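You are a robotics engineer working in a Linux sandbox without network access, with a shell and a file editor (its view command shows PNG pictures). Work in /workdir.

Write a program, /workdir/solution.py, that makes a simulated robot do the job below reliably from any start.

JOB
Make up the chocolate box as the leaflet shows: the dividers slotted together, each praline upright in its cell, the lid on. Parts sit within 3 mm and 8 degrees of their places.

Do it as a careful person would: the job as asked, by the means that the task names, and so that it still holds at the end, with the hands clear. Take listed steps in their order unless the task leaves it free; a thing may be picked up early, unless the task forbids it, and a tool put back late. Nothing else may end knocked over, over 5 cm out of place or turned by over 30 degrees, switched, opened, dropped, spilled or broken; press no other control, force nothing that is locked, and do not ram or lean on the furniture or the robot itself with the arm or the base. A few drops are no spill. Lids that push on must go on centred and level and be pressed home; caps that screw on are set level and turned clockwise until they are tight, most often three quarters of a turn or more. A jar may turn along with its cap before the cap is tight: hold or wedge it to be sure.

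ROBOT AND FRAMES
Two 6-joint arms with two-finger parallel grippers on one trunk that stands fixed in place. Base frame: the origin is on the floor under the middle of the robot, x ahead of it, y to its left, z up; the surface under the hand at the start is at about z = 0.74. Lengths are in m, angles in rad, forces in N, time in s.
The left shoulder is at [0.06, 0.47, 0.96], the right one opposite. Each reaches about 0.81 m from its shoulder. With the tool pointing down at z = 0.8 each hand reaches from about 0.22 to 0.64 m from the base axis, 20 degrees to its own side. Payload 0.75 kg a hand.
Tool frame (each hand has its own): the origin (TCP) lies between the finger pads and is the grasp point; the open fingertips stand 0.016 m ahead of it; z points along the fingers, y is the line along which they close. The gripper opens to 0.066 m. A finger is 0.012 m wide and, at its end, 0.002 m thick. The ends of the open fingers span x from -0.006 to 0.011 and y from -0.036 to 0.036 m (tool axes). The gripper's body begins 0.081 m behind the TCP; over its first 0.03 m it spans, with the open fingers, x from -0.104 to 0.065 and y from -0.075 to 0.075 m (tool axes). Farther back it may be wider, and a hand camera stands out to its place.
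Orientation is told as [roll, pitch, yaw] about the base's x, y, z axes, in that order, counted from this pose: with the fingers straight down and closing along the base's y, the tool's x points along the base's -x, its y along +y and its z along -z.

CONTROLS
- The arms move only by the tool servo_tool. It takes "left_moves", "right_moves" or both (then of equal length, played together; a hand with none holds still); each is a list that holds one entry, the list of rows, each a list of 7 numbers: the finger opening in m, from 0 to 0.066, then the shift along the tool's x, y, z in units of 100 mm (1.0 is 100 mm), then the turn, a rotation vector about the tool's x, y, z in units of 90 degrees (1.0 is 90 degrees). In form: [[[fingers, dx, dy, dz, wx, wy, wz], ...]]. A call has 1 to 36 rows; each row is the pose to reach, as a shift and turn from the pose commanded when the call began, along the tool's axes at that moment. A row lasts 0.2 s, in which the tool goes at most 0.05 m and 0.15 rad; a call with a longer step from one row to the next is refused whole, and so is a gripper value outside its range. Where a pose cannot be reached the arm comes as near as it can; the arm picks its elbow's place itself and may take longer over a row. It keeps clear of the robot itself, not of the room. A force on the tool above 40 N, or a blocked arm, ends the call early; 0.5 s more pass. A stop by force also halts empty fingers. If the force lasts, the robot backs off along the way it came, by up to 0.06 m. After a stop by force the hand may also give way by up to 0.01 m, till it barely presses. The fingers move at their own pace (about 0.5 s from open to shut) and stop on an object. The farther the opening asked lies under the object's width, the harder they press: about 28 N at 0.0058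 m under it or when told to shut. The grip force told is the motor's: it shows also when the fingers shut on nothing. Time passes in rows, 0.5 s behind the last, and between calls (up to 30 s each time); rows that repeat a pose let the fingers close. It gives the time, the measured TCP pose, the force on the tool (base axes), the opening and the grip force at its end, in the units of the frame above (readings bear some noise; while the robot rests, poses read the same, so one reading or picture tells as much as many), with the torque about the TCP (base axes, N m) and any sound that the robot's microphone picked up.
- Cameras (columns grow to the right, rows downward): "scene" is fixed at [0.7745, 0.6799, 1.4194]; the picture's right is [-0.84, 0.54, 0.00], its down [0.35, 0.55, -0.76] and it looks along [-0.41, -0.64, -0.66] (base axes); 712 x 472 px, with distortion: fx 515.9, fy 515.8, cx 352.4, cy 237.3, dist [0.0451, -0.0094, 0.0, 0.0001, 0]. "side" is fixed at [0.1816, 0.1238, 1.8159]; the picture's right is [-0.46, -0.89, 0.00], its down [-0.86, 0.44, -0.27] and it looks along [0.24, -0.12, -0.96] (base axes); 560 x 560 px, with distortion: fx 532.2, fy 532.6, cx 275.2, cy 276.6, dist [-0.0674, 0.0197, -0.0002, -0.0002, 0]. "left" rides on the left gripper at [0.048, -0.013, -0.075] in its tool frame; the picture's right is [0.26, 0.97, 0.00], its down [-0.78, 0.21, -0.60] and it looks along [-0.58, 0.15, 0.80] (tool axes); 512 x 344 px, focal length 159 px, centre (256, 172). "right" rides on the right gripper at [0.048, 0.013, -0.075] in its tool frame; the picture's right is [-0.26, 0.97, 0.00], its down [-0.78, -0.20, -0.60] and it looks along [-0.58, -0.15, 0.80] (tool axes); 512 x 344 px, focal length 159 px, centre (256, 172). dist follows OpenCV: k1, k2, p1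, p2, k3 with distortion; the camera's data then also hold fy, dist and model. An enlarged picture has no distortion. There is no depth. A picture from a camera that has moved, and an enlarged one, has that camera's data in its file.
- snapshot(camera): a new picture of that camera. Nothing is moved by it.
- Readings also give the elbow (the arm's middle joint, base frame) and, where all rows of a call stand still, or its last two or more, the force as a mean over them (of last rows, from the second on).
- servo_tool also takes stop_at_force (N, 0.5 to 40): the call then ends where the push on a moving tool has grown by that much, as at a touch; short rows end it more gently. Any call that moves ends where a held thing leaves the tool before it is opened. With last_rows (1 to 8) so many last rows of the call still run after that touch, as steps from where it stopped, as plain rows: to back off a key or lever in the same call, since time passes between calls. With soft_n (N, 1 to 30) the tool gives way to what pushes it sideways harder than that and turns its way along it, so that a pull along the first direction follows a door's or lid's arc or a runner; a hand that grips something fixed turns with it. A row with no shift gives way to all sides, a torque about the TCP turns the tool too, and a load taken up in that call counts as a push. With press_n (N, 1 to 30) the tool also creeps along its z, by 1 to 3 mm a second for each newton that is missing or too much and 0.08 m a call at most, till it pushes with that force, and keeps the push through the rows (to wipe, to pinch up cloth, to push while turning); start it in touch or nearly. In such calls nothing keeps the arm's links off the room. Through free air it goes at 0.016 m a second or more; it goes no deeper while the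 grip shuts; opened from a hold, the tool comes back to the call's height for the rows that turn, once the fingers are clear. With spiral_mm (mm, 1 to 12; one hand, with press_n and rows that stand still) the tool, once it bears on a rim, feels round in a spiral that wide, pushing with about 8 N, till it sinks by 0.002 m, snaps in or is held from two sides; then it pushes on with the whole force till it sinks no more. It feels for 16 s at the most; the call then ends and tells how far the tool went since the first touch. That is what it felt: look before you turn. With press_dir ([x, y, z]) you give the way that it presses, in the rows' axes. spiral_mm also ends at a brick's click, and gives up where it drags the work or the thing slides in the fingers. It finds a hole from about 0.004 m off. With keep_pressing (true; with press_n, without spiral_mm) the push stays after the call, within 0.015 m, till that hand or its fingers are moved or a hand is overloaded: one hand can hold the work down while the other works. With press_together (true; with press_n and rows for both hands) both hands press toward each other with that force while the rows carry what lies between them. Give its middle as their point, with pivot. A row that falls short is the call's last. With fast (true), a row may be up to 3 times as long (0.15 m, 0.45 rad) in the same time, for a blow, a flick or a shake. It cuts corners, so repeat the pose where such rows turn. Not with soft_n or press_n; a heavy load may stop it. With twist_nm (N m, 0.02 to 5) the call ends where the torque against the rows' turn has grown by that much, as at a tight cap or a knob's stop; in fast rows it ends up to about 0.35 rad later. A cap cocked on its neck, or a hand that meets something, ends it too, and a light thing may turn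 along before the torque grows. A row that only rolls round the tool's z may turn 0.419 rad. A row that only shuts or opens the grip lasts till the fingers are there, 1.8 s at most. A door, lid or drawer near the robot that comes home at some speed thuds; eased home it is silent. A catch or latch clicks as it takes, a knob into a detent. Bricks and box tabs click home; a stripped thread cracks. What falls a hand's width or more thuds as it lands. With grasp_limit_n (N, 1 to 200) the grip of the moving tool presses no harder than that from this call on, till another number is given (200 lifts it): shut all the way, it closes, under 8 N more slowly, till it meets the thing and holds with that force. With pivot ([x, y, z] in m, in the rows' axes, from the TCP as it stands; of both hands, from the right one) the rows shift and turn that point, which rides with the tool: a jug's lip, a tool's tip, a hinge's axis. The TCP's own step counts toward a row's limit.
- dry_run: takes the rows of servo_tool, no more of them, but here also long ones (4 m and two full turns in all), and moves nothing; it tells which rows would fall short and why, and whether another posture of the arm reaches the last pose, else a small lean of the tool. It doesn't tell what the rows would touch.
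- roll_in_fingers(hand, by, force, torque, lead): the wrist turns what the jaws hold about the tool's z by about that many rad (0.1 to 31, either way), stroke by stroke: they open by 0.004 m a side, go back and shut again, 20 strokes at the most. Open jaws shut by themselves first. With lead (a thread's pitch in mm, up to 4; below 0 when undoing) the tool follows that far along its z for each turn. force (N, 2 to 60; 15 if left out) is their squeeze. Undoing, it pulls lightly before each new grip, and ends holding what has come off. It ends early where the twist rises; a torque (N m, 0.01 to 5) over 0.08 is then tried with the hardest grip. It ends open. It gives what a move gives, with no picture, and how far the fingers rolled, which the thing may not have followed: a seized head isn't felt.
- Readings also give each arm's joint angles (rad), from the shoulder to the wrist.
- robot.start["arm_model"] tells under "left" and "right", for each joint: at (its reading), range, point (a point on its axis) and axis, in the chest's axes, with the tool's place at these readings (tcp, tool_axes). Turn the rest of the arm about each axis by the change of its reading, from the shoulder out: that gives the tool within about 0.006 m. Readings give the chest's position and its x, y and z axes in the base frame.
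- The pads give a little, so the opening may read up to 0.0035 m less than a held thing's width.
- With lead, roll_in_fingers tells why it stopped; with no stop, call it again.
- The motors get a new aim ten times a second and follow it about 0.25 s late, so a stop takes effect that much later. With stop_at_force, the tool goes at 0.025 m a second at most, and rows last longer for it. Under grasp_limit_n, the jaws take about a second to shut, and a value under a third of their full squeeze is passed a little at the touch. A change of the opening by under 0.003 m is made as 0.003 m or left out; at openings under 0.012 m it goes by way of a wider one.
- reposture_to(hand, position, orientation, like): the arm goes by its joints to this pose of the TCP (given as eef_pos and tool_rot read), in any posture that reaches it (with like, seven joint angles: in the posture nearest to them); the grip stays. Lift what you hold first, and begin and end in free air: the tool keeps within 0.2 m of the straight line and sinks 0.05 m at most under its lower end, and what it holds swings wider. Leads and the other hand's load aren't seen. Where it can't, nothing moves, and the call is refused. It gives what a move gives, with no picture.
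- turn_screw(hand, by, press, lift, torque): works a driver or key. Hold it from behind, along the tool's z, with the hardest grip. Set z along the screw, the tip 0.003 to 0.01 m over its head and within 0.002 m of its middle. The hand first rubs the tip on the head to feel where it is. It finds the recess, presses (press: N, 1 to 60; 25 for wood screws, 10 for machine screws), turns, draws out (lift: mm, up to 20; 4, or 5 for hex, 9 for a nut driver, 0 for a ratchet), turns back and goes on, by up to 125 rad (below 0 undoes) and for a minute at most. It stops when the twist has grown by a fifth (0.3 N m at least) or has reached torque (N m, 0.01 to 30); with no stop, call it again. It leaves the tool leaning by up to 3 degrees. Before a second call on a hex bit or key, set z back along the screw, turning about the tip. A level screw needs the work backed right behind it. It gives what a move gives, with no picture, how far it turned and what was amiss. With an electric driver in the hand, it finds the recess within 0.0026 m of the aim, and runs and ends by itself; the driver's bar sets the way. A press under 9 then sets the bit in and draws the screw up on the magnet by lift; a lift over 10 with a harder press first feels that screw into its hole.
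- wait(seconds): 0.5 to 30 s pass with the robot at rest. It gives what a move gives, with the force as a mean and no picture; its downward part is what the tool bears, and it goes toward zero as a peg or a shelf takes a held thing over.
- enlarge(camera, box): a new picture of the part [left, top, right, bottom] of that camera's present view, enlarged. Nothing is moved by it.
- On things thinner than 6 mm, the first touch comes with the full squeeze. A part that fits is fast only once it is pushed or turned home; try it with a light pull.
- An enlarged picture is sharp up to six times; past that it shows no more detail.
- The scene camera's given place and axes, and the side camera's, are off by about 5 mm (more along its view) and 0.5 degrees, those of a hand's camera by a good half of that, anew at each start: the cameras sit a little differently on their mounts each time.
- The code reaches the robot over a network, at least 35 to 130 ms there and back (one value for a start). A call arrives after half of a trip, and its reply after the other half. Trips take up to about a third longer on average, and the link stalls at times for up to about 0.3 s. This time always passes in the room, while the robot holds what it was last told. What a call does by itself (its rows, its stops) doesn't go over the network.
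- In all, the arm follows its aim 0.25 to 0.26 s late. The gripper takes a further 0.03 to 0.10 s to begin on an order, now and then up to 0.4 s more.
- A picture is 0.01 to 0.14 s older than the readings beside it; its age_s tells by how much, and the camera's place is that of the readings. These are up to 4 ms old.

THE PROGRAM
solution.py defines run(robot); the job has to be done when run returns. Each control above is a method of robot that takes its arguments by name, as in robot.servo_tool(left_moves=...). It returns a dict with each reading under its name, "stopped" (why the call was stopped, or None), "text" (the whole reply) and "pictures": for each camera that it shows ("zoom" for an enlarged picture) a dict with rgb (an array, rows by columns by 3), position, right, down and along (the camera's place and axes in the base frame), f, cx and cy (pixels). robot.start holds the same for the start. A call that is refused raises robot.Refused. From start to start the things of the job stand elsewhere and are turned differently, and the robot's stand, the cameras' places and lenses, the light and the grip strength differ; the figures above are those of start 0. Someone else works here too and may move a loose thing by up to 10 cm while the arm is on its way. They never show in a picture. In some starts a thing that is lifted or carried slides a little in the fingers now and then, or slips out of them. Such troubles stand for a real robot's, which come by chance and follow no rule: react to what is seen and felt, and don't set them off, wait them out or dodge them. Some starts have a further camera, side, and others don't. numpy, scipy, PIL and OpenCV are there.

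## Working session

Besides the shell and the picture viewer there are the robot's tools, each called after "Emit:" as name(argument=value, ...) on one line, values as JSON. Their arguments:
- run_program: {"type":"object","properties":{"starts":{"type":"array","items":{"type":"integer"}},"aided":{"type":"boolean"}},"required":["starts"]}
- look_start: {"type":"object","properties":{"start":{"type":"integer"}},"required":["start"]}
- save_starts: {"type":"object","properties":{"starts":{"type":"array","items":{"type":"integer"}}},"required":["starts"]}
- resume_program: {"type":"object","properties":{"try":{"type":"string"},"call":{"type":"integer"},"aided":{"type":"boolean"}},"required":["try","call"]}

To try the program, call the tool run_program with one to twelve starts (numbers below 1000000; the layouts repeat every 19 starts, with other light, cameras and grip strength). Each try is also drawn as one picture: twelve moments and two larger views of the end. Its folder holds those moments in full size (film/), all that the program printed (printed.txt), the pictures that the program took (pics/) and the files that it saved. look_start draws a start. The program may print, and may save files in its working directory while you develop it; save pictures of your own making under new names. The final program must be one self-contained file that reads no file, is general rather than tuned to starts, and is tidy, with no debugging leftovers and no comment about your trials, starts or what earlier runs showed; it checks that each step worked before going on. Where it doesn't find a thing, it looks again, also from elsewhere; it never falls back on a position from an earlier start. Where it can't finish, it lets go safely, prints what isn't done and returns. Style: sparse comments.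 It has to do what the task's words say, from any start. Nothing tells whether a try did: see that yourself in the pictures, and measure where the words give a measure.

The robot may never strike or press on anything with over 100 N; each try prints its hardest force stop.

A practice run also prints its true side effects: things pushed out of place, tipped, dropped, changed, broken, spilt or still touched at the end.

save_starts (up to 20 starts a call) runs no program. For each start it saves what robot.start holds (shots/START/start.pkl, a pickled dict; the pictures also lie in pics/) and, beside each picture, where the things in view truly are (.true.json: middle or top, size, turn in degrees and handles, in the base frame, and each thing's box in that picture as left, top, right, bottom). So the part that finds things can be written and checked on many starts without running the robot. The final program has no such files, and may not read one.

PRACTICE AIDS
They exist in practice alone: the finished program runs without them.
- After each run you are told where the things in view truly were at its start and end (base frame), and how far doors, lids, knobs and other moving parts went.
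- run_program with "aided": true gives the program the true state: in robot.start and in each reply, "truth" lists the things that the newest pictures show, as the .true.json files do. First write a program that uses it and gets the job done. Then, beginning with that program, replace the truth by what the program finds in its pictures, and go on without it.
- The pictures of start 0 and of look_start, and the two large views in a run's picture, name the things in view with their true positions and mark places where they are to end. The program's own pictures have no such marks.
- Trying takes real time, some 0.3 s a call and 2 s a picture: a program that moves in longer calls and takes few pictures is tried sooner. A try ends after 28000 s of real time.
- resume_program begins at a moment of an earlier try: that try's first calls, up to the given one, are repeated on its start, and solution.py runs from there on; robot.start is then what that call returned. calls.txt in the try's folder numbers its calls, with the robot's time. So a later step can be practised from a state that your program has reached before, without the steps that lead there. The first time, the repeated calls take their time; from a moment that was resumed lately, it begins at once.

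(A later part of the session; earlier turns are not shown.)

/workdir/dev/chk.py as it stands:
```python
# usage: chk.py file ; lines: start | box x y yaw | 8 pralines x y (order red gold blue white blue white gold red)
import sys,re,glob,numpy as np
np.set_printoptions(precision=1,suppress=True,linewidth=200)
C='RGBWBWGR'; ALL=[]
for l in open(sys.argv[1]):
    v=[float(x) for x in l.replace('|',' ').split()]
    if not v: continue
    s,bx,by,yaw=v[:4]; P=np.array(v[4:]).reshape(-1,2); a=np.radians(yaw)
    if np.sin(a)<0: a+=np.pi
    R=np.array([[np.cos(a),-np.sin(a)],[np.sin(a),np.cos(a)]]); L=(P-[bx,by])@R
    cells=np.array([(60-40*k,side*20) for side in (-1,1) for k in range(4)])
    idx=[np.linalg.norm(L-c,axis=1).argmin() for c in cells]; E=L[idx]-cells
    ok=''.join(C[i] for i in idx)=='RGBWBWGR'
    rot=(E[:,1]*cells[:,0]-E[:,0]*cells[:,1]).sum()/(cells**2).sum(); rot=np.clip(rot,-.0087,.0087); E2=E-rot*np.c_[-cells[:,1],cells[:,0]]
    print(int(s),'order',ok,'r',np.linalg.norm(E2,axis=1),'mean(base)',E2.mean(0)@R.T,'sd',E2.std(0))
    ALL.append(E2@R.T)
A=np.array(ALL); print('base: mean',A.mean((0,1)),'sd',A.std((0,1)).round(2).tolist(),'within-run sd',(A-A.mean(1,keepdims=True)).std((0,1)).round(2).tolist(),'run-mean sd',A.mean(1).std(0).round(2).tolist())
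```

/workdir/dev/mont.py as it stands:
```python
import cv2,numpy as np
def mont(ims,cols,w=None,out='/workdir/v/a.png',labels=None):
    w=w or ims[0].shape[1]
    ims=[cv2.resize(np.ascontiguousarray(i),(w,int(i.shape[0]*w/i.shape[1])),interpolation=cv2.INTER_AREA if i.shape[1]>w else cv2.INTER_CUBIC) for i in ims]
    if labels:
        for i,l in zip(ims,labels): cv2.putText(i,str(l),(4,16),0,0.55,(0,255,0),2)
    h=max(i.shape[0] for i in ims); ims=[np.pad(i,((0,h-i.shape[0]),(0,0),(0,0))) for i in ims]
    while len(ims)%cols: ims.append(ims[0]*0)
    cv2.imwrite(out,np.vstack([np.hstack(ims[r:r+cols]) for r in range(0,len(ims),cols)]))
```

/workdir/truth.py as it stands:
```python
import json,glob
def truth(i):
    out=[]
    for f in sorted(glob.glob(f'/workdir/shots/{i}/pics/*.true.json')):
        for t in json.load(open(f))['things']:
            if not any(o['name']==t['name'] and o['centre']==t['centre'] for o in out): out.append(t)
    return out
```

Emit:
run_program(starts=[135,136,137,138,139,140,141,142,143,144,145,146])

```text
start 135: the program ran to its end; ended at 800 s after 638 calls; force stops 0; side effects: none; picture: runs/037_start135/film.png
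truly, at the start (base frame, m): chocolate box middle [0.465, 0.044, 0.755], turned -91.0 degrees; long divider middle [0.55, 0.292, 0.756], turned -90.0 degrees; short divider middle [0.48, 0.372, 0.756], turned -90.0 degrees; short divider middle [0.479, 0.252, 0.756], turned -90.0 degrees; short divider middle [0.414, 0.243, 0.756], turned -90.0 degrees; red praline middle [0.318, -0.335, 0.756], turned 123.0 degrees; gold praline middle [0.449, -0.388, 0.753], turned -113.0 degrees; blue praline middle [0.52, -0.281, 0.757], turned -40.0 degrees; white praline middle [0.332, -0.274, 0.756], turned 103.0 degrees; blue praline middle [0.396, -0.355, 0.757], turned -33.0 degrees; white praline middle [0.313, -0.232, 0.756], turned -174.0 degrees; gold praline middle [0.435, -0.196, 0.756], turned -34.0 degrees; red praline middle [0.586, -0.277, 0.756], turned 94.0 degrees; chocolate box lid middle [0.312, 0.249, 0.764], turned 93.0 degrees; chocolate box parts board middle [0.448, -0.24, 0.743], turned -90.0 degrees; chocolate box parts board middle [0.435, 0.313, 0.746], turned -90.0 degrees
truly, at the end (base frame, m): chocolate box middle [0.316, 0.028, 0.755], turned -89.0 degrees; long divider middle [0.316, 0.028, 0.753], turned -89.0 degrees; short divider middle [0.316, 0.028, 0.753], turned -179.0 degrees; short divider middle [0.316, -0.012, 0.754], turned -180.0 degrees; short divider middle [0.316, 0.068, 0.753], turned -179.0 degrees; red praline middle [0.335, 0.088, 0.753], turned -177.0 degrees; gold praline middle [0.297, 0.006, 0.753], turned -155.0 degrees; blue praline middle [0.296, 0.087, 0.754], turned 34.0 degrees; white praline middle [0.337, -0.032, 0.753], turned 119.0 degrees; blue praline middle [0.336, 0.008, 0.754], turned -2.0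 degrees; white praline middle [0.297, 0.048, 0.753], turned 171.0 degrees; gold praline middle [0.336, 0.048, 0.753], turned -19.0 degrees; red praline middle [0.297, -0.032, 0.753], turned 154.0 degrees; chocolate box lid middle [0.316, 0.028, 0.776], turned 91.0 degrees; chocolate box parts board middle [0.438, 0.312, 0.746], turned -90.0 degrees; chocolate box parts board middle [0.448, -0.24, 0.743], turned -90.0 degrees
The chocolate box is made up.

start 136: the program ran to its end; ended at 875 s after 683 calls; force stops 0; side effects: none; picture: runs/037_start136/film.png
truly, at the start (base frame, m): chocolate box middle [0.515, 0.121, 0.755], turned 157.0 degrees; long divider middle [0.574, 0.383, 0.756], turned -86.0 degrees; short divider middle [0.499, 0.457, 0.756], turned -86.0 degrees; short divider middle [0.507, 0.338, 0.756], turned -86.0 degrees; short divider middle [0.443, 0.323, 0.756], turned -86.0 degrees; red praline middle [0.27, -0.236, 0.751], turned 93.0 degrees; gold praline middle [0.491, -0.261, 0.756], turned 99.0 degrees; blue praline middle [0.329, -0.06, 0.757], turned -134.0 degrees; white praline middle [0.466, -0.023, 0.75], turned -46.0 degrees; blue praline middle [0.56, -0.239, 0.757], turned 115.0 degrees; white praline middle [0.394, -0.108, 0.756], turned 106.0 degrees; gold praline middle [0.41, -0.236, 0.756], turned -143.0 degrees; red praline middle [0.367, -0.323, 0.756], turned 57.0 degrees; chocolate box lid middle [0.36, 0.387, 0.765], turned -86.0 degrees; chocolate box parts board middle [0.451, -0.199, 0.743], turned -95.0 degrees; chocolate box parts board middle [0.458, 0.394, 0.746], turned -86.0 degrees
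truly, at the end (base frame, m): chocolate box middle [0.361, 0.059, 0.755], turned 150.0 degrees; long divider middle [0.361, 0.059, 0.753], turned -30.0 degrees; short divider middle [0.361, 0.059, 0.753], turned 58.0 degrees; short divider middle [0.327, 0.079, 0.753], turned 60.0 degrees; short divider middle [0.396, 0.039, 0.753], turned 60.0 degrees; red praline middle [0.403, 0.012, 0.753], turned 135.0 degrees; gold praline middle [0.368, 0.031, 0.753], turned 130.0 degrees; blue praline middle [0.389, 0.066, 0.754], turned -133.0 degrees; white praline middle [0.333, 0.052, 0.753], turned -45.0 degrees; blue praline middle [0.299, 0.071, 0.754], turned 175.0 degrees; white praline middle [0.422, 0.045, 0.753], turned 107.0 degrees; gold praline middle [0.354, 0.087, 0.753], turned -113.0 degrees; red praline middle [0.319, 0.106, 0.753], turned 89.0 degrees; chocolate box lid middle [0.36, 0.059, 0.776], turned -30.0 degrees; chocolate box parts board middle [0.461, 0.394, 0.746], turned -86.0 degrees; chocolate box parts board middle [0.451, -0.199, 0.743], turned -95.0 degrees
The chocolate box is made up.

start 137: the program ran to its end; ended at 751 s after 596 calls; force stops 0; side effects: none; picture: runs/037_start137/film.png
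truly, at the start (base frame, m): chocolate box middle [0.498, 0.15, 0.755], turned 138.0 degrees; long divider middle [0.539, 0.391, 0.756], turned -93.0 degrees; short divider middle [0.473, 0.474, 0.756], turned -93.0 degrees; short divider middle [0.467, 0.354, 0.756], turned -93.0 degrees; short divider middle [0.402, 0.348, 0.756], turned -93.0 degrees; red praline middle [0.33, -0.011, 0.756], turned 171.0 degrees; gold praline middle [0.404, -0.213, 0.756], turned -50.0 degrees; blue praline middle [0.594, -0.226, 0.757], turned 154.0 degrees; white praline middle [0.414, -0.277, 0.756], turned -54.0 degrees; blue praline middle [0.459, -0.21, 0.757], turned -151.0 degrees; white praline middle [0.39, -0.005, 0.756], turned 64.0 degrees; gold praline middle [0.595, -0.165, 0.756], turned 29.0 degrees; red praline middle [0.544, -0.14, 0.756], turned 108.0 degrees; chocolate box lid middle [0.363, 0.488, 0.765], turned -29.0 degrees; chocolate box parts board middle [0.459, -0.148, 0.743], turned -97.0 degrees; chocolate box parts board middle [0.425, 0.417, 0.746], turned -93.0 degrees
truly, at the end (base frame, m): chocolate box middle [0.384, 0.079, 0.755], turned 150.0 degrees; long divider middle [0.385, 0.079, 0.753], turned -30.0 degrees; short divider middle [0.385, 0.079, 0.753], turned -123.0 degrees; short divider middle [0.35, 0.099, 0.753], turned 59.0 degrees; short divider middle [0.419, 0.058, 0.753], turned 59.0 degrees; red praline middle [0.343, 0.126, 0.753], turned -175.0 degrees; gold praline middle [0.377, 0.107, 0.753], turned -5.0 degrees; blue praline middle [0.323, 0.092, 0.754], turned -160.0 degrees; white praline middle [0.447, 0.065, 0.753], turned -25.0 degrees; blue praline middle [0.412, 0.086, 0.754], turned -136.0 degrees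; white praline middle [0.357, 0.073, 0.753], turned 65.0 degrees; gold praline middle [0.391, 0.051, 0.753], turned 59.0 degrees; red praline middle [0.426, 0.03, 0.753], turned 104.0 degrees; chocolate box lid middle [0.383, 0.079, 0.776], turned -31.0 degrees; chocolate box parts board middle [0.424, 0.417, 0.746], turned -93.0 degrees; chocolate box parts board middle [0.459, -0.148, 0.743], turned -97.0 degrees
The chocolate box is made up.

start 138: the program ran to its end; ended at 842 s after 646 calls; force stops 0; side effects: none; picture: runs/037_start138/film.png
truly, at the start (base frame, m): chocolate box middle [0.491, 0.096, 0.755], turned -26.0 degrees; long divider middle [0.571, 0.342, 0.756], turned -87.0 degrees; short divider middle [0.497, 0.417, 0.756], turned -87.0 degrees; short divider middle [0.504, 0.298, 0.756], turned -87.0 degrees; short divider middle [0.44, 0.284, 0.756], turned -87.0 degrees; red praline middle [0.36, -0.317, 0.756], turned -16.0 degrees; gold praline middle [0.561, -0.235, 0.756], turned -120.0 degrees; blue praline middle [0.465, -0.129, 0.757], turned 67.0 degrees; white praline middle [0.597, -0.032, 0.75], turned 165.0 degrees; blue praline middle [0.448, -0.336, 0.757], turned 11.0 degrees; white praline middle [0.573, -0.172, 0.756], turned 21.0 degrees; gold praline middle [0.467, -0.278, 0.756], turned -116.0 degrees; red praline middle [0.3, -0.324, 0.756], turned -123.0 degrees; chocolate box lid middle [0.374, 0.418, 0.765], turned -174.0 degrees; chocolate box parts board middle [0.443, -0.208, 0.743], turned -91.0 degrees; chocolate box parts board middle [0.455, 0.355, 0.746], turned -87.0 degrees
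truly, at the end (base frame, m): chocolate box middle [0.309, 0.024, 0.755], turned -92.0 degrees; long divider middle [0.309, 0.023, 0.753], turned -93.0 degrees; short divider middle [0.309, 0.023, 0.753], turned 177.0 degrees; short divider middle [0.307, -0.017, 0.753], turned 178.0 degrees; short divider middle [0.311, 0.063, 0.754], turned 178.0 degrees; red praline middle [0.287, -0.036, 0.753], turned -2.0 degrees; gold praline middle [0.29, 0.004, 0.753], turned -107.0 degrees; blue praline middle [0.291, 0.084, 0.754], turned 125.0 degrees; white praline middle [0.291, 0.044, 0.753], turned 108.0 degrees; blue praline middle [0.328, 0.002, 0.754], turned 36.0 degrees; white praline middle [0.328, -0.038, 0.753], turned 48.0 degrees; gold praline middle [0.331, 0.044, 0.753], turned -95.0 degrees; red praline middle [0.331, 0.084, 0.753], turned -68.0 degrees; chocolate box lid middle [0.309, 0.024, 0.776], turned 88.0 degrees; chocolate box parts board middle [0.453, 0.355, 0.746], turned -87.0 degrees; chocolate box parts board middle [0.443, -0.208, 0.743], turned -91.0 degrees
The chocolate box is made up.

start 139: the program ran to its end; ended at 964 s after 794 calls; force stops 0; side effects: none; picture: runs/037_start139/film.png
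truly, at the start (base frame, m): chocolate box middle [0.502, 0.14, 0.755], turned -114.0 degrees; long divider middle [0.613, 0.37, 0.756], turned -90.0 degrees; short divider middle [0.543, 0.45, 0.756], turned -90.0 degrees; short divider middle [0.543, 0.33, 0.756], turned -90.0 degrees; short divider middle [0.478, 0.32, 0.756], turned -90.0 degrees; red praline middle [0.537, -0.17, 0.756], turned 89.0 degrees; gold praline middle [0.356, -0.039, 0.753], turned -109.0 degrees; blue praline middle [0.339, -0.269, 0.755], turned 108.0 degrees; white praline middle [0.6, -0.213, 0.756], turned -158.0 degrees; blue praline middle [0.362, -0.186, 0.757], turned -68.0 degrees; white praline middle [0.46, -0.158, 0.756], turned -105.0 degrees; gold praline middle [0.659, -0.154, 0.753], turned 170.0 degrees; red praline middle [0.483, -0.337, 0.754], turned -6.0 degrees; chocolate box lid middle [0.399, 0.379, 0.765], turned 91.0 degrees; chocolate box parts board middle [0.498, -0.19, 0.743], turned -90.0 degrees
truly, at the end (base frame, m): chocolate box middle [0.408, 0.07, 0.755], turned -32.0 degrees; long divider middle [0.409, 0.07, 0.753], turned -32.0 degrees; short divider middle [0.408, 0.07, 0.753], turned 58.0 degrees; short divider middle [0.374, 0.091, 0.754], turned 58.0 degrees; short divider middle [0.442, 0.048, 0.753], turned 58.0 degrees; red praline middle [0.367, 0.118, 0.753], turned 132.0 degrees; gold praline middle [0.414, 0.042, 0.753], turned -137.0 degrees; blue praline middle [0.347, 0.086, 0.754], turned -178.0 degrees; white praline middle [0.38, 0.064, 0.753], turned -130.0 degrees; blue praline middle [0.436, 0.077, 0.754], turned -39.0 degrees; white praline middle [0.47, 0.054, 0.753], turned -105.0 degrees; gold praline middle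 [0.402, 0.097, 0.753], turned -155.0 degrees; red praline middle [0.449, 0.021, 0.753], turned -47.0 degrees; chocolate box lid middle [0.407, 0.07, 0.776], turned 148.0 degrees; chocolate box parts board middle [0.498, 0.39, 0.746], turned -90.0 degrees; chocolate box parts board middle [0.498, -0.19, 0.743], turned -90.0 degrees
The chocolate box is made up.

start 140: the program ran to its end; ended at 994 s after 742 calls; force stops 0; side effects: none; picture: runs/037_start140/film.png
truly, at the start (base frame, m): chocolate box middle [0.497, 0.159, 0.755], turned -170.0 degrees; long divider middle [0.563, 0.4, 0.756], turned -89.0 degrees; short divider middle [0.492, 0.48, 0.756], turned -89.0 degrees; short divider middle [0.493, 0.36, 0.756], turned -89.0 degrees; short divider middle [0.428, 0.349, 0.756], turned -89.0 degrees; red praline middle [0.461, -0.217, 0.756], turned -42.0 degrees; gold praline middle [0.275, -0.088, 0.752], turned 93.0 degrees; blue praline middle [0.625, -0.021, 0.75], turned -8.0 degrees; white praline middle [0.558, -0.093, 0.756], turned 44.0 degrees; blue praline middle [0.404, -0.15, 0.757], turned -157.0 degrees; white praline middle [0.518, -0.24, 0.756], turned -8.0 degrees; gold praline middle [0.303, -0.133, 0.756], turned -149.0 degrees; red praline middle [0.486, -0.09, 0.756], turned -13.0 degrees; chocolate box lid middle [0.323, 0.502, 0.764], turned 88.0 degrees; chocolate box parts board middle [0.45, -0.163, 0.743], turned -87.0 degrees; chocolate box parts board middle [0.448, 0.419, 0.746], turned -89.0 degrees
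truly, at the end (base frame, m): chocolate box middle [0.365, 0.063, 0.755], turned 150.0 degrees; long divider middle [0.365, 0.063, 0.753], turned -30.0 degrees; short divider middle [0.365, 0.063, 0.753], turned -120.0 degrees; short divider middle [0.4, 0.043, 0.753], turned 59.0 degrees; short divider middle [0.331, 0.083, 0.753], turned 60.0 degrees; red praline middle [0.323, 0.11, 0.753], turned 3.0 degrees; gold praline middle [0.372, 0.036, 0.753], turned -158.0 degrees; blue praline middle [0.304, 0.076, 0.754], turned -43.0 degrees; white praline middle [0.339, 0.056, 0.753], turned 72.0 degrees; blue praline middle [0.392, 0.069, 0.754], turned -142.0 degrees; white praline middle [0.426, 0.05, 0.753], turned 7.0 degrees; gold praline middle [0.358, 0.09, 0.753], turned -164.0 degrees; red praline middle [0.407, 0.015, 0.753], turned -29.0 degrees; chocolate box lid middle [0.365, 0.063, 0.776], turned -30.0 degrees; chocolate box parts board middle [0.447, 0.419, 0.746], turned -89.0 degrees; chocolate box parts board middle [0.445, -0.173, 0.743], turned -89.0 degrees
The chocolate box is made up.

start 141: the program ran to its end; ended at 956 s after 706 calls; force stops 0; side effects: none; picture: runs/037_start141/film.png
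truly, at the start (base frame, m): chocolate box middle [0.507, 0.097, 0.755], turned -91.0 degrees; long divider middle [0.558, 0.419, 0.756], turned -80.0 degrees; short divider middle [0.475, 0.486, 0.756], turned -80.0 degrees; short divider middle [0.495, 0.368, 0.756], turned -80.0 degrees; short divider middle [0.433, 0.347, 0.756], turned -80.0 degrees; red praline middle [0.596, -0.018, 0.754], turned 32.0 degrees; gold praline middle [0.523, -0.171, 0.756], turned 20.0 degrees; blue praline middle [0.292, -0.057, 0.757], turned 137.0 degrees; white praline middle [0.322, -0.097, 0.756], turned -87.0 degrees; blue praline middle [0.568, -0.212, 0.757], turned 167.0 degrees; white praline middle [0.325, -0.231, 0.756], turned 178.0 degrees; gold praline middle [0.366, -0.046, 0.756], turned -95.0 degrees; red praline middle [0.393, -0.205, 0.756], turned 65.0 degrees; chocolate box lid middle [0.364, 0.331, 0.765], turned 91.0 degrees; chocolate box parts board middle [0.453, -0.169, 0.743], turned -83.0 degrees; chocolate box parts board middle [0.441, 0.42, 0.746], turned -80.0 degrees
truly, at the end (base frame, m): chocolate box middle [0.36, 0.05, 0.755], turned -30.0 degrees; long divider middle [0.36, 0.05, 0.753], turned -30.0 degrees; short divider middle [0.326, 0.07, 0.753], turned 60.0 degrees; short divider middle [0.36, 0.05, 0.753], turned 60.0 degrees; short divider middle [0.395, 0.03, 0.753], turned 60.0 degrees; red praline middle [0.403, 0.003, 0.753], turned 8.0 degrees; gold praline middle [0.368, 0.025, 0.753], turned 49.0 degrees; blue praline middle [0.387, 0.057, 0.754], turned 122.0 degrees; white praline middle [0.333, 0.045, 0.753], turned -87.0 degrees; blue praline middle [0.297, 0.063, 0.754], turned -131.0 degrees; white praline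 middle [0.421, 0.036, 0.753], turned -168.0 degrees; gold praline middle [0.354, 0.079, 0.753], turned -96.0 degrees; red praline middle [0.317, 0.098, 0.753], turned 94.0 degrees; chocolate box lid middle [0.36, 0.049, 0.776], turned 150.0 degrees; chocolate box parts board middle [0.437, 0.419, 0.746], turned -81.0 degrees; chocolate box parts board middle [0.453, -0.169, 0.743], turned -83.0 degrees
The chocolate box is made up.

start 142: the program ran to its end; ended at 786 s after 643 calls; force stops 0; side effects: none; picture: runs/037_start142/film.png
truly, at the start (base frame, m): chocolate box middle [0.505, 0.096, 0.755], turned 133.0 degrees; long divider middle [0.573, 0.339, 0.756], turned -91.0 degrees; short divider middle [0.504, 0.42, 0.756], turned -91.0 degrees; short divider middle [0.502, 0.3, 0.756], turned -91.0 degrees; short divider middle [0.437, 0.291, 0.756], turned -91.0 degrees; red praline middle [0.464, -0.34, 0.756], turned 32.0 degrees; gold praline middle [0.513, -0.177, 0.756], turned -78.0 degrees; blue praline middle [0.577, -0.276, 0.757], turned -1.0 degrees; white praline middle [0.381, -0.178, 0.756], turned 135.0 degrees; blue praline middle [0.415, -0.28, 0.757], turned -95.0 degrees; white praline middle [0.293, -0.08, 0.756], turned -100.0 degrees; gold praline middle [0.48, -0.126, 0.756], turned 30.0 degrees; red praline middle [0.517, -0.251, 0.756], turned 105.0 degrees; chocolate box lid middle [0.338, 0.328, 0.765], turned -91.0 degrees; chocolate box parts board middle [0.439, -0.205, 0.743], turned -88.0 degrees; chocolate box parts board middle [0.458, 0.361, 0.746], turned -91.0 degrees
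truly, at the end (base frame, m): chocolate box middle [0.309, 0.025, 0.755], turned 89.0 degrees; long divider middle [0.31, 0.025, 0.753], turned -91.0 degrees; short divider middle [0.31, 0.026, 0.753], turned -179.0 degrees; short divider middle [0.311, 0.065, 0.753], turned 179.0 degrees; short divider middle [0.309, -0.015, 0.753], turned 179.0 degrees; red praline middle [0.331, 0.083, 0.753], turned 75.0 degrees; gold praline middle [0.33, 0.044, 0.753], turned -63.0 degrees; blue praline middle [0.292, 0.084, 0.754], turned 77.0 degrees; white praline middle [0.33, -0.036, 0.753], turned 134.0 degrees; blue praline middle [0.329, 0.005, 0.754], turned -82.0 degrees; white praline middle [0.291, 0.045, 0.753], turned -41.0 degrees; gold praline middle [0.289, 0.005, 0.753], turned 29.0 degrees; red praline middle [0.289, -0.035, 0.753], turned 120.0 degrees; chocolate box lid middle [0.309, 0.025, 0.776], turned -91.0 degrees; chocolate box parts board middle [0.456, 0.361, 0.746], turned -91.0 degrees; chocolate box parts board middle [0.439, -0.205, 0.743], turned -88.0 degrees
The chocolate box is made up.

start 143: the program ran to its end; ended at 903 s after 680 calls; force stops 0; side effects: none; picture: runs/037_start143/film.png
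truly, at the start (base frame, m): chocolate box middle [0.496, 0.033, 0.755], turned 158.0 degrees; long divider middle [0.563, 0.32, 0.756], turned -90.0 degrees; short divider middle [0.493, 0.4, 0.756], turned -90.0 degrees; short divider middle [0.493, 0.28, 0.756], turned -90.0 degrees; short divider middle [0.428, 0.27, 0.756], turned -90.0 degrees; red praline middle [0.357, -0.128, 0.756], turned -83.0 degrees; gold praline middle [0.495, -0.342, 0.756], turned 117.0 degrees; blue praline middle [0.259, -0.13, 0.75], turned 100.0 degrees; white praline middle [0.295, -0.336, 0.756], turned 144.0 degrees; blue praline middle [0.454, -0.072, 0.75], turned 12.0 degrees; white praline middle [0.441, -0.372, 0.756], turned 130.0 degrees; gold praline middle [0.407, -0.294, 0.756], turned 79.0 degrees; red praline middle [0.574, -0.185, 0.756], turned -117.0 degrees; chocolate box lid middle [0.359, 0.414, 0.765], turned 73.0 degrees; chocolate box parts board middle [0.44, -0.243, 0.743], turned -89.0 degrees; chocolate box parts board middle [0.448, 0.34, 0.746], turned -90.0 degrees
truly, at the end (base frame, m): chocolate box middle [0.309, 0.025, 0.755], turned 89.0 degrees; long divider middle [0.309, 0.025, 0.753], turned -91.0 degrees; short divider middle [0.309, 0.025, 0.753], turned 179.0 degrees; short divider middle [0.309, -0.015, 0.753], turned 179.0 degrees; short divider middle [0.31, 0.065, 0.753], turned 179.0 degrees; red praline middle [0.33, 0.085, 0.753], turned -70.0 degrees; gold praline middle [0.29, 0.006, 0.753], turned 147.0 degrees; blue praline middle [0.329, 0.004, 0.754], turned 74.0 degrees; white praline middle [0.328, -0.035, 0.753], turned 158.0 degrees; blue praline middle [0.291, 0.084, 0.754], turned -122.0 degrees; white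 praline middle [0.291, 0.044, 0.753], turned 150.0 degrees; gold praline middle [0.331, 0.046, 0.753], turned 79.0 degrees; red praline middle [0.289, -0.035, 0.753], turned -103.0 degrees; chocolate box lid middle [0.309, 0.026, 0.776], turned -91.0 degrees; chocolate box parts board middle [0.446, 0.341, 0.746], turned -90.0 degrees; chocolate box parts board middle [0.44, -0.243, 0.743], turned -89.0 degrees
The chocolate box is made up.

start 144: the program ran to its end; ended at 743 s after 585 calls; force stops 0; side effects: none; picture: runs/037_start144/film.png
truly, at the start (base frame, m): chocolate box middle [0.428, 0.14, 0.755], turned -126.0 degrees; long divider middle [0.516, 0.431, 0.756], turned -79.0 degrees; short divider middle [0.432, 0.496, 0.756], turned -79.0 degrees; short divider middle [0.455, 0.378, 0.756], turned -79.0 degrees; short divider middle [0.393, 0.356, 0.756], turned -79.0 degrees; red praline middle [0.558, 0.012, 0.754], turned -88.0 degrees; gold praline middle [0.312, -0.265, 0.756], turned -143.0 degrees; blue praline middle [0.399, -0.248, 0.757], turned 4.0 degrees; white praline middle [0.31, -0.035, 0.756], turned 141.0 degrees; blue praline middle [0.363, -0.205, 0.757], turned -176.0 degrees; white praline middle [0.473, -0.224, 0.756], turned -6.0 degrees; gold praline middle [0.472, -0.013, 0.756], turned 63.0 degrees; red praline middle [0.274, -0.144, 0.756], turned 13.0 degrees; chocolate box lid middle [0.302, 0.51, 0.765], turned 91.0 degrees; chocolate box parts board middle [0.407, -0.14, 0.743], turned -88.0 degrees; chocolate box parts board middle [0.4, 0.429, 0.746], turned -79.0 degrees
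truly, at the end (base frame, m): chocolate box middle [0.311, 0.072, 0.755], turned 151.0 degrees; long divider middle [0.311, 0.072, 0.753], turned -29.0 degrees; short divider middle [0.312, 0.072, 0.753], turned 61.0 degrees; short divider middle [0.346, 0.054, 0.754], turned 62.0 degrees; short divider middle [0.277, 0.092, 0.753], turned 61.0 degrees; red praline middle [0.355, 0.026, 0.753], turned -72.0 degrees; gold praline middle [0.303, 0.099, 0.753], turned -126.0 degrees; blue praline middle [0.249, 0.084, 0.754], turned 80.0 degrees; white praline middle [0.285, 0.065, 0.753], turned 171.0 degrees; blue praline middle [0.338, 0.081, 0.754], turned -161.0 degrees; white praline middle [0.374, 0.062, 0.753], turned 3.0 degrees; gold praline middle [0.32, 0.045, 0.753], turned 78.0 degrees; red praline middle [0.269, 0.119, 0.753], turned 14.0 degrees; chocolate box lid middle [0.31, 0.072, 0.776], turned -29.0 degrees; chocolate box parts board middle [0.396, 0.429, 0.746], turned -80.0 degrees; chocolate box parts board middle [0.407, -0.142, 0.743], turned -88.0 degrees
The chocolate box is made up.

start 145: the program ran to its end; ended at 900 s after 715 calls; force stops 0; side effects: none; picture: runs/037_start145/film.png
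truly, at the start (base frame, m): chocolate box middle [0.456, 0.142, 0.755], turned 141.0 degrees; long divider middle [0.567, 0.371, 0.756], turned -90.0 degrees; short divider middle [0.497, 0.452, 0.756], turned -90.0 degrees; short divider middle [0.497, 0.332, 0.756], turned -90.0 degrees; short divider middle [0.431, 0.322, 0.756], turned -90.0 degrees; red praline middle [0.39, -0.164, 0.756], turned 112.0 degrees; gold praline middle [0.607, -0.147, 0.752], turned 84.0 degrees; blue praline middle [0.508, -0.042, 0.757], turned 135.0 degrees; white praline middle [0.409, -0.325, 0.752], turned -66.0 degrees; blue praline middle [0.394, -0.087, 0.757], turned -176.0 degrees; white praline middle [0.548, -0.233, 0.756], turned 88.0 degrees; gold praline middle [0.481, -0.282, 0.756], turned 4.0 degrees; red praline middle [0.531, -0.087, 0.756], turned 53.0 degrees; chocolate box lid middle [0.354, 0.393, 0.765], turned -90.0 degrees; chocolate box parts board middle [0.436, -0.155, 0.743], turned -92.0 degrees
truly, at the end (base frame, m): chocolate box middle [0.359, 0.07, 0.755], turned 150.0 degrees; long divider middle [0.359, 0.07, 0.753], turned -30.0 degrees; short divider middle [0.359, 0.07, 0.754], turned 60.0 degrees; short divider middle [0.325, 0.089, 0.753], turned 60.0 degrees; short divider middle [0.394, 0.05, 0.753], turned 60.0 degrees; red praline middle [0.317, 0.117, 0.753], turned 143.0 degrees; gold praline middle [0.369, 0.042, 0.753], turned -120.0 degrees; blue praline middle [0.298, 0.082, 0.754], turned -180.0 degrees; white praline middle [0.332, 0.063, 0.753], turned 78.0 degrees; blue praline middle [0.386, 0.078, 0.754], turned -161.0 degrees; white praline middle [0.422, 0.056, 0.753], turned 103.0 degrees; gold praline middle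 [0.352, 0.095, 0.753], turned 34.0 degrees; red praline middle [0.402, 0.022, 0.753], turned 39.0 degrees; chocolate box lid middle [0.359, 0.07, 0.776], turned -30.0 degrees; chocolate box parts board middle [0.456, 0.392, 0.746], turned -90.0 degrees; chocolate box parts board middle [0.436, -0.155, 0.743], turned -92.0 degrees
The chocolate box is made up.

start 146: the program ran to its end; ended at 782 s after 627 calls; force stops 0; side effects: none; picture: runs/037_start146/film.png
truly, at the start (base frame, m): chocolate box middle [0.482, 0.147, 0.755], turned 25.0 degrees; long divider middle [0.575, 0.392, 0.756], turned -90.0 degrees; short divider middle [0.505, 0.472, 0.756], turned -90.0 degrees; short divider middle [0.505, 0.352, 0.756], turned -90.0 degrees; short divider middle [0.439, 0.342, 0.756], turned -90.0 degrees; red praline middle [0.604, -0.107, 0.754], turned -56.0 degrees; gold praline middle [0.555, -0.226, 0.756], turned 55.0 degrees; blue praline middle [0.299, -0.034, 0.757], turned 84.0 degrees; white praline middle [0.443, -0.068, 0.756], turned -75.0 degrees; blue praline middle [0.429, -0.226, 0.757], turned 112.0 degrees; white praline middle [0.506, -0.07, 0.756], turned 106.0 degrees; gold praline middle [0.338, -0.261, 0.756], turned -3.0 degrees; red praline middle [0.453, -0.284, 0.756], turned -46.0 degrees; chocolate box lid middle [0.383, 0.506, 0.765], turned 72.0 degrees; chocolate box parts board middle [0.446, -0.156, 0.743], turned -91.0 degrees; chocolate box parts board middle [0.46, 0.412, 0.746], turned -90.0 degrees
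truly, at the end (base frame, m): chocolate box middle [0.365, 0.065, 0.755], turned -30.0 degrees; long divider middle [0.364, 0.066, 0.753], turned -29.0 degrees; short divider middle [0.364, 0.066, 0.753], turned -120.0 degrees; short divider middle [0.399, 0.046, 0.753], turned 62.0 degrees; short divider middle [0.329, 0.085, 0.753], turned 60.0 degrees; red praline middle [0.407, 0.018, 0.753], turned -43.0 degrees; gold praline middle [0.372, 0.039, 0.753], turned 86.0 degrees; blue praline middle [0.302, 0.076, 0.754], turned 101.0 degrees; white praline middle [0.426, 0.054, 0.753], turned -74.0 degrees; blue praline middle [0.391, 0.072, 0.754], turned 142.0 degrees; white praline middle [0.338, 0.059, 0.753], turned 122.0 degrees; gold praline middle [0.356, 0.092, 0.753], turned 19.0 degrees; red praline middle [0.321, 0.111, 0.753], turned 14.0 degrees; chocolate box lid middle [0.364, 0.066, 0.776], turned -30.0 degrees; chocolate box parts board middle [0.454, 0.413, 0.746], turned -91.0 degrees; chocolate box parts board middle [0.446, -0.156, 0.743], turned -91.0 degrees
The chocolate box is made up.
```

```bash
cd /workdir && cat > dev/r037.txt <<'EOF'
135 316 28 -89 | 335 88 297 6 296 87 337 -32 336 8 297 48 336 48 297 -32
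136 361 59 150 | 403 12 368 31 389 66 333 52 299 71 422 45 354 87 319 106
137 384 79 150 | 343 126 377 107 323 92 447 65 412 86 357 73 391 51 426 30
138 309 24 -92 | 287 -36 290 4 291 84 291 44 328 2 328 -38 331 44 331 84
139 408 70 -32 | 367 118 414 42 347 86 380 64 436 77 470 54 402 97 449 21
140 365 63 150 | 323 110 372 36 304 76 339 56 392 69 426 50 358 90 407 15
141 360 50 -30 | 403 3 368 25 387 57 333 45 297 63 421 36 354 79 317 98
142 309 25 89 | 331 83 330 44 292 84 330 -36 329 5 291 45 289 5 289 -35
143 309 25 89 | 330 85 290 6 329 4 328 -35 291 84 291 44 331 46 289 -35
144 311 72 151 | 355 26 303 99 249 84 285 65 338 81 374 62 320 45 269 119
145 359 70 150 | 317 117 369 42 298 82 332 63 386 78 422 56 352 95 402 22
146 365 65 -30 | 407 18 372 39 302 76 426 54 391 72 338 59 356 92 321 111
EOF
python3 dev/chk.py dev/r037.txt; for d in runs/037_*; do echo $d $(grep -c NUDGE $d/log.txt) nudges $(grep -c STOP $d/log.txt) stops $(grep -c stand_up $d/log.txt) standups $(grep -c PACK $d/log.txt) packs $(grep -c CHECK $d/log.txt) checks $(grep -c 'lid gripped' $d/log.txt) lid $(grep -c carry $d/log.txt) carry $(grep -c pinched $d/log.txt) pinched; done
```

```text
135 order True r [0.3 0.4 0.4 0.4 1.1 1.3 1.9 0.3] mean(base) [ 0.4 -0.4] sd [0.6 0.5]
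136 order True r [0.5 0.7 0.7 1.4 0.9 0.7 0.7 0.5] mean(base) [-0.1 -0.2] sd [0.4 0.7]
137 order True r [0.9 0.6 0.6 1.4 0.9 1.1 0.6 1.4] mean(base) [ 0.5 -0.3] sd [0.5 0.6]
138 order True r [0.7 1.5 1.5 1.6 0.6 1.5 1.7 0.7] mean(base) [ 0.6 -0.5] sd [0.7 0.7]
139 order True r [1.3 0.6 0.8 1.1 1.  0.5 0.5 0.9] mean(base) [ 0.1 -0.1] sd [0.5 0.7]
140 order True r [0.7 0.4 1.2 0.9 0.9 1.4 0.4 0.5] mean(base) [ 0.1 -0.3] sd [0.6 0.6]
141 order True r [1.4 2.  0.4 1.3 1.1 2.2 2.5 1.4] mean(base) [0.  0.7] sd [0.6 1.3]
142 order True r [1.8 0.9 0.5 2.2 2.3 1.7 0.5 1.2] mean(base) [ 1.1 -0.6] sd [0.6 0.6]
143 order True r [0.3 2.1 0.8 0.3 1.7 2.1 1.5 0.9] mean(base) [ 0.9 -0.1] sd [0.9 0.7]
144 order True r [1.4 0.1 1.  1.3 1.  1.5 1.  0.8] mean(base) [0.6 0.6] sd [0.4 0.5]
145 order True r [0.2 2.3 0.6 1.9 1.1 0.5 2.7 1.2] mean(base) [ 0.7 -0.6] sd [0.9 0.8]
146 order True r [1.9 1.5 1.4 1.6 1.5 1.6 1.4 0.4] mean(base) [-0.9  0.1] sd [0.4 1.1]
base: mean [ 0.3 -0.1] sd [0.82, 0.86] within-run sd [0.64, 0.75] run-mean sd [0.51, 0.42]
runs/037_start135 0 nudges 0 stops 1 standups 8 packs 5 checks 1 lid 1 carry 5 pinched
runs/037_start136 0 nudges 0 stops 4 standups 8 packs 4 checks 1 lid 1 carry 4 pinched
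runs/037_start137 0 nudges 1 stops 0 standups 9 packs 4 checks 1 lid 1 carry 4 pinched
runs/037_start138 0 nudges 0 stops 2 standups 8 packs 4 checks 1 lid 1 carry 4 pinched
runs/037_start139 1 nudges 0 stops 4 standups 8 packs 5 checks 1 lid 1 carry 5 pinched
runs/037_start140 0 nudges 1 stops 6 standups 8 packs 4 checks 1 lid 1 carry 4 pinched
runs/037_start141 2 nudges 1 stops 1 standups 9 packs 4 checks 1 lid 1 carry 4 pinched
runs/037_start142 0 nudges 1 stops 0 standups 9 packs 4 checks 1 lid 1 carry 4 pinched
runs/037_start143 0 nudges 0 stops 4 standups 8 packs 4 checks 1 lid 1 carry 4 pinched
runs/037_start144 0 nudges 0 stops 1 standups 8 packs 4 checks 1 lid 1 carry 4 pinched
runs/037_start145 1 nudges 1 stops 3 standups 9 packs 4 checks 1 lid 1 carry 4 pinched
runs/037_start146 0 nudges 0 stops 1 standups 9 packs 4 checks 1 lid 1 carry 4 pinched
```

View /workdir/runs/037_start139/film.png

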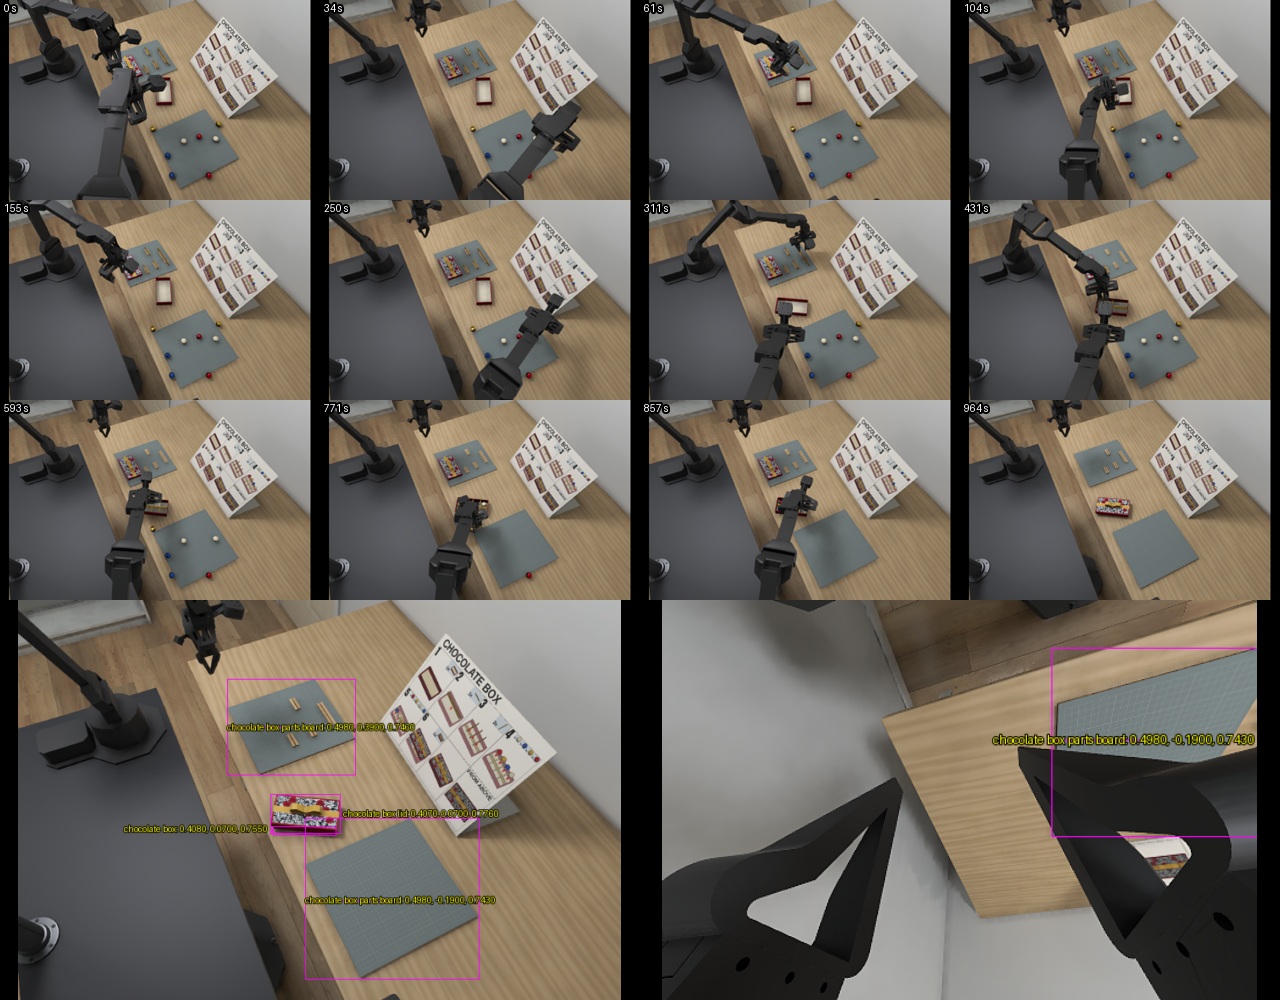

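```bash
cd /workdir && rm -rf src_v8 && cp -r src src_v8 && ls v | head -80; ls runs | sed 's/_.*//' | sort -u | tr '\n' ' '; ls runs/001*/ runs/001*/pics | head -60; ls; df -h . | tail -1
```

```text
a.png
b.png
scene_a.png
scene_b.png
side_a.png
side_b.png
z1.png
z2.png
002 003 004 005 006 007 008 009 010 011 012 013 014 015 016 017 018 019 020 021 022 023 024 025 026 027 028 029 030 031 032 033 034 035 036 037 NOTES.md
build.py
dev
pics
runs
shots
solution.py
src
src_v1
src_v2
src_v3
src_v4
src_v5
src_v6
src_v7
src_v8
start0
truth.py
v
/dev/vda        252G   19G   63G  24% /ls: cannot access 'runs/001*/': No such file or directory
ls: cannot access 'runs/001*/pics': No such file or directory
```

```bash
cd /workdir; ls pics | head -30; ls runs/002*/ runs/002*/pics | head -40; cat dev/dbg.py; cat dev/see.py
```

```text
runs/002_start3/:
calls.txt
film
film.png
pics
printed.txt
solution.py

runs/002_start3/pics:
000_left.json
000_left.png
000_right.json
000_right.png
000_scene.json
000_scene.png
000_side.json
000_side.png
001_zoom.json
001_zoom.png
002_zoom.json
002_zoom.png
003_zoom.json
003_zoom.png
004_zoom.json
004_zoom.png
005_zoom.json
005_zoom.png
006_zoom.json
006_zoom.png
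007_zoom.json
007_zoom.png
008_zoom.json
008_zoom.png
009_zoom.json
009_zoom.png
010_zoom.json
010_zoom.png
011_zoom.json
011_zoom.png
012_zoom.json
import sys,glob,pickle,time,json
sys.path[:0]=['/workdir','/workdir/dev']
GM=[];LAG=[];TRIM=[];PICS=[]
def log(*a): print(*a)
for _f in sorted(glob.glob('/workdir/src/*.py')): exec(compile(open(_f).read(),_f,'exec'))
from mont import mont
from truth import truth
np.set_printoptions(suppress=True,linewidth=200,precision=2)
Pose.__repr__=lambda s:'<%s %s>'%((s.p*1e3).round(1),np.degrees(turn_of(s.R)).round(1))
def draw(view,items=(),fits=(),k=2,hidden=True):
    im=view.rgb.astype(np.uint8)[...,::-1].copy()
    if hidden: im[view.hidden>0,0]=np.minimum(im[view.hidden>0,0].astype(int)+60,255)
    im=cv2.resize(im,None,fx=k,fy=k,interpolation=cv2.INTER_CUBIC)
    pt=lambda a:tuple(np.round(((a+.5)*k-.5)*16).astype(int))
    for f in fits:
        for v,P,e,n in getattr(f,'marks',[]):
            if v is view:
                for a in e: cv2.circle(im,pt(a),20,(255,0,0),-1,cv2.LINE_AA,4)
    for shape,pose in items:
        for st in set(p.stuff for p in shape):
            for a in contour(view,shape,pose,st,0.0012,[i for i in items if i[1] is not pose])[1]: cv2.circle(im,pt(a),10,(0,255,0),-1,cv2.LINE_AA,4)
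    return im
def start(i): return pickle.load(open(f'/workdir/shots/{i}/start.pkl','rb'))
def load(run):
    Z=pickle.load(open(f'/workdir/runs/{run}/z.pkl','rb')); return Z
def view(Z,n):
    p=dict(Z['pics'][n]); p['rgb']=cv2.imdecode(p['rgb'],1); v=View(p); v.pose=Pose(*p['pose']); v.hidden=cv2.imdecode(p['hidden'],0); v.tag=p['tag']; v.n=n
    v.arms=[(Pose(a[0],a[1]),a[2]) for a in p['arms']]; return v
def views(Z,tag): return [view(Z,n) for n,p in enumerate(Z['pics']) if p['tag'][0]==tag]

def keep(*a): pass
def shown(Z,n,k=1):
    v=view(Z,n); im=draw(v,k=k,hidden=False); pt=lambda a:tuple(np.round(((a+.5)*k-.5)*16).astype(int))
    for d in Z['pics'][n].get('drawn',[]):
        v.pose=Pose(*d['pose'])
        for name,p,R in d['items']:
            if name:
                S=globals()[name[0]]
                for st in set(q.stuff for q in S):
                    for a in contour(v,S,Pose(p,R),st,0.002)[1]: cv2.circle(im,pt(a),10,(0,255,0),-1,cv2.LINE_AA,4)
        for e in d['marks']:
            for a in e: cv2.circle(im,pt(a),14,(255,0,0),-1,cv2.LINE_AA,4)
    return im
def show(run,ns,cols=4,w=None,k=1,raw=False):
    Z=load(run); mont([draw(view(Z,n),k=k,hidden=False) if raw else shown(Z,n,k) for n in ns],cols,w=w,labels=ns)
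from dbg import *
a=sys.argv; ns=[n for s in a[2].split(',') for n in (range(int(s.split('-')[0]),int(s.split('-')[1])+1) if '-' in s else [int(s)])]
show(a[1],ns,int(a[3]) if len(a)>3 else 4,int(a[4]) if len(a)>4 else 480,2 if len(a)>4 and int(a[4])>600 else 1,raw=len(a)>5)
```

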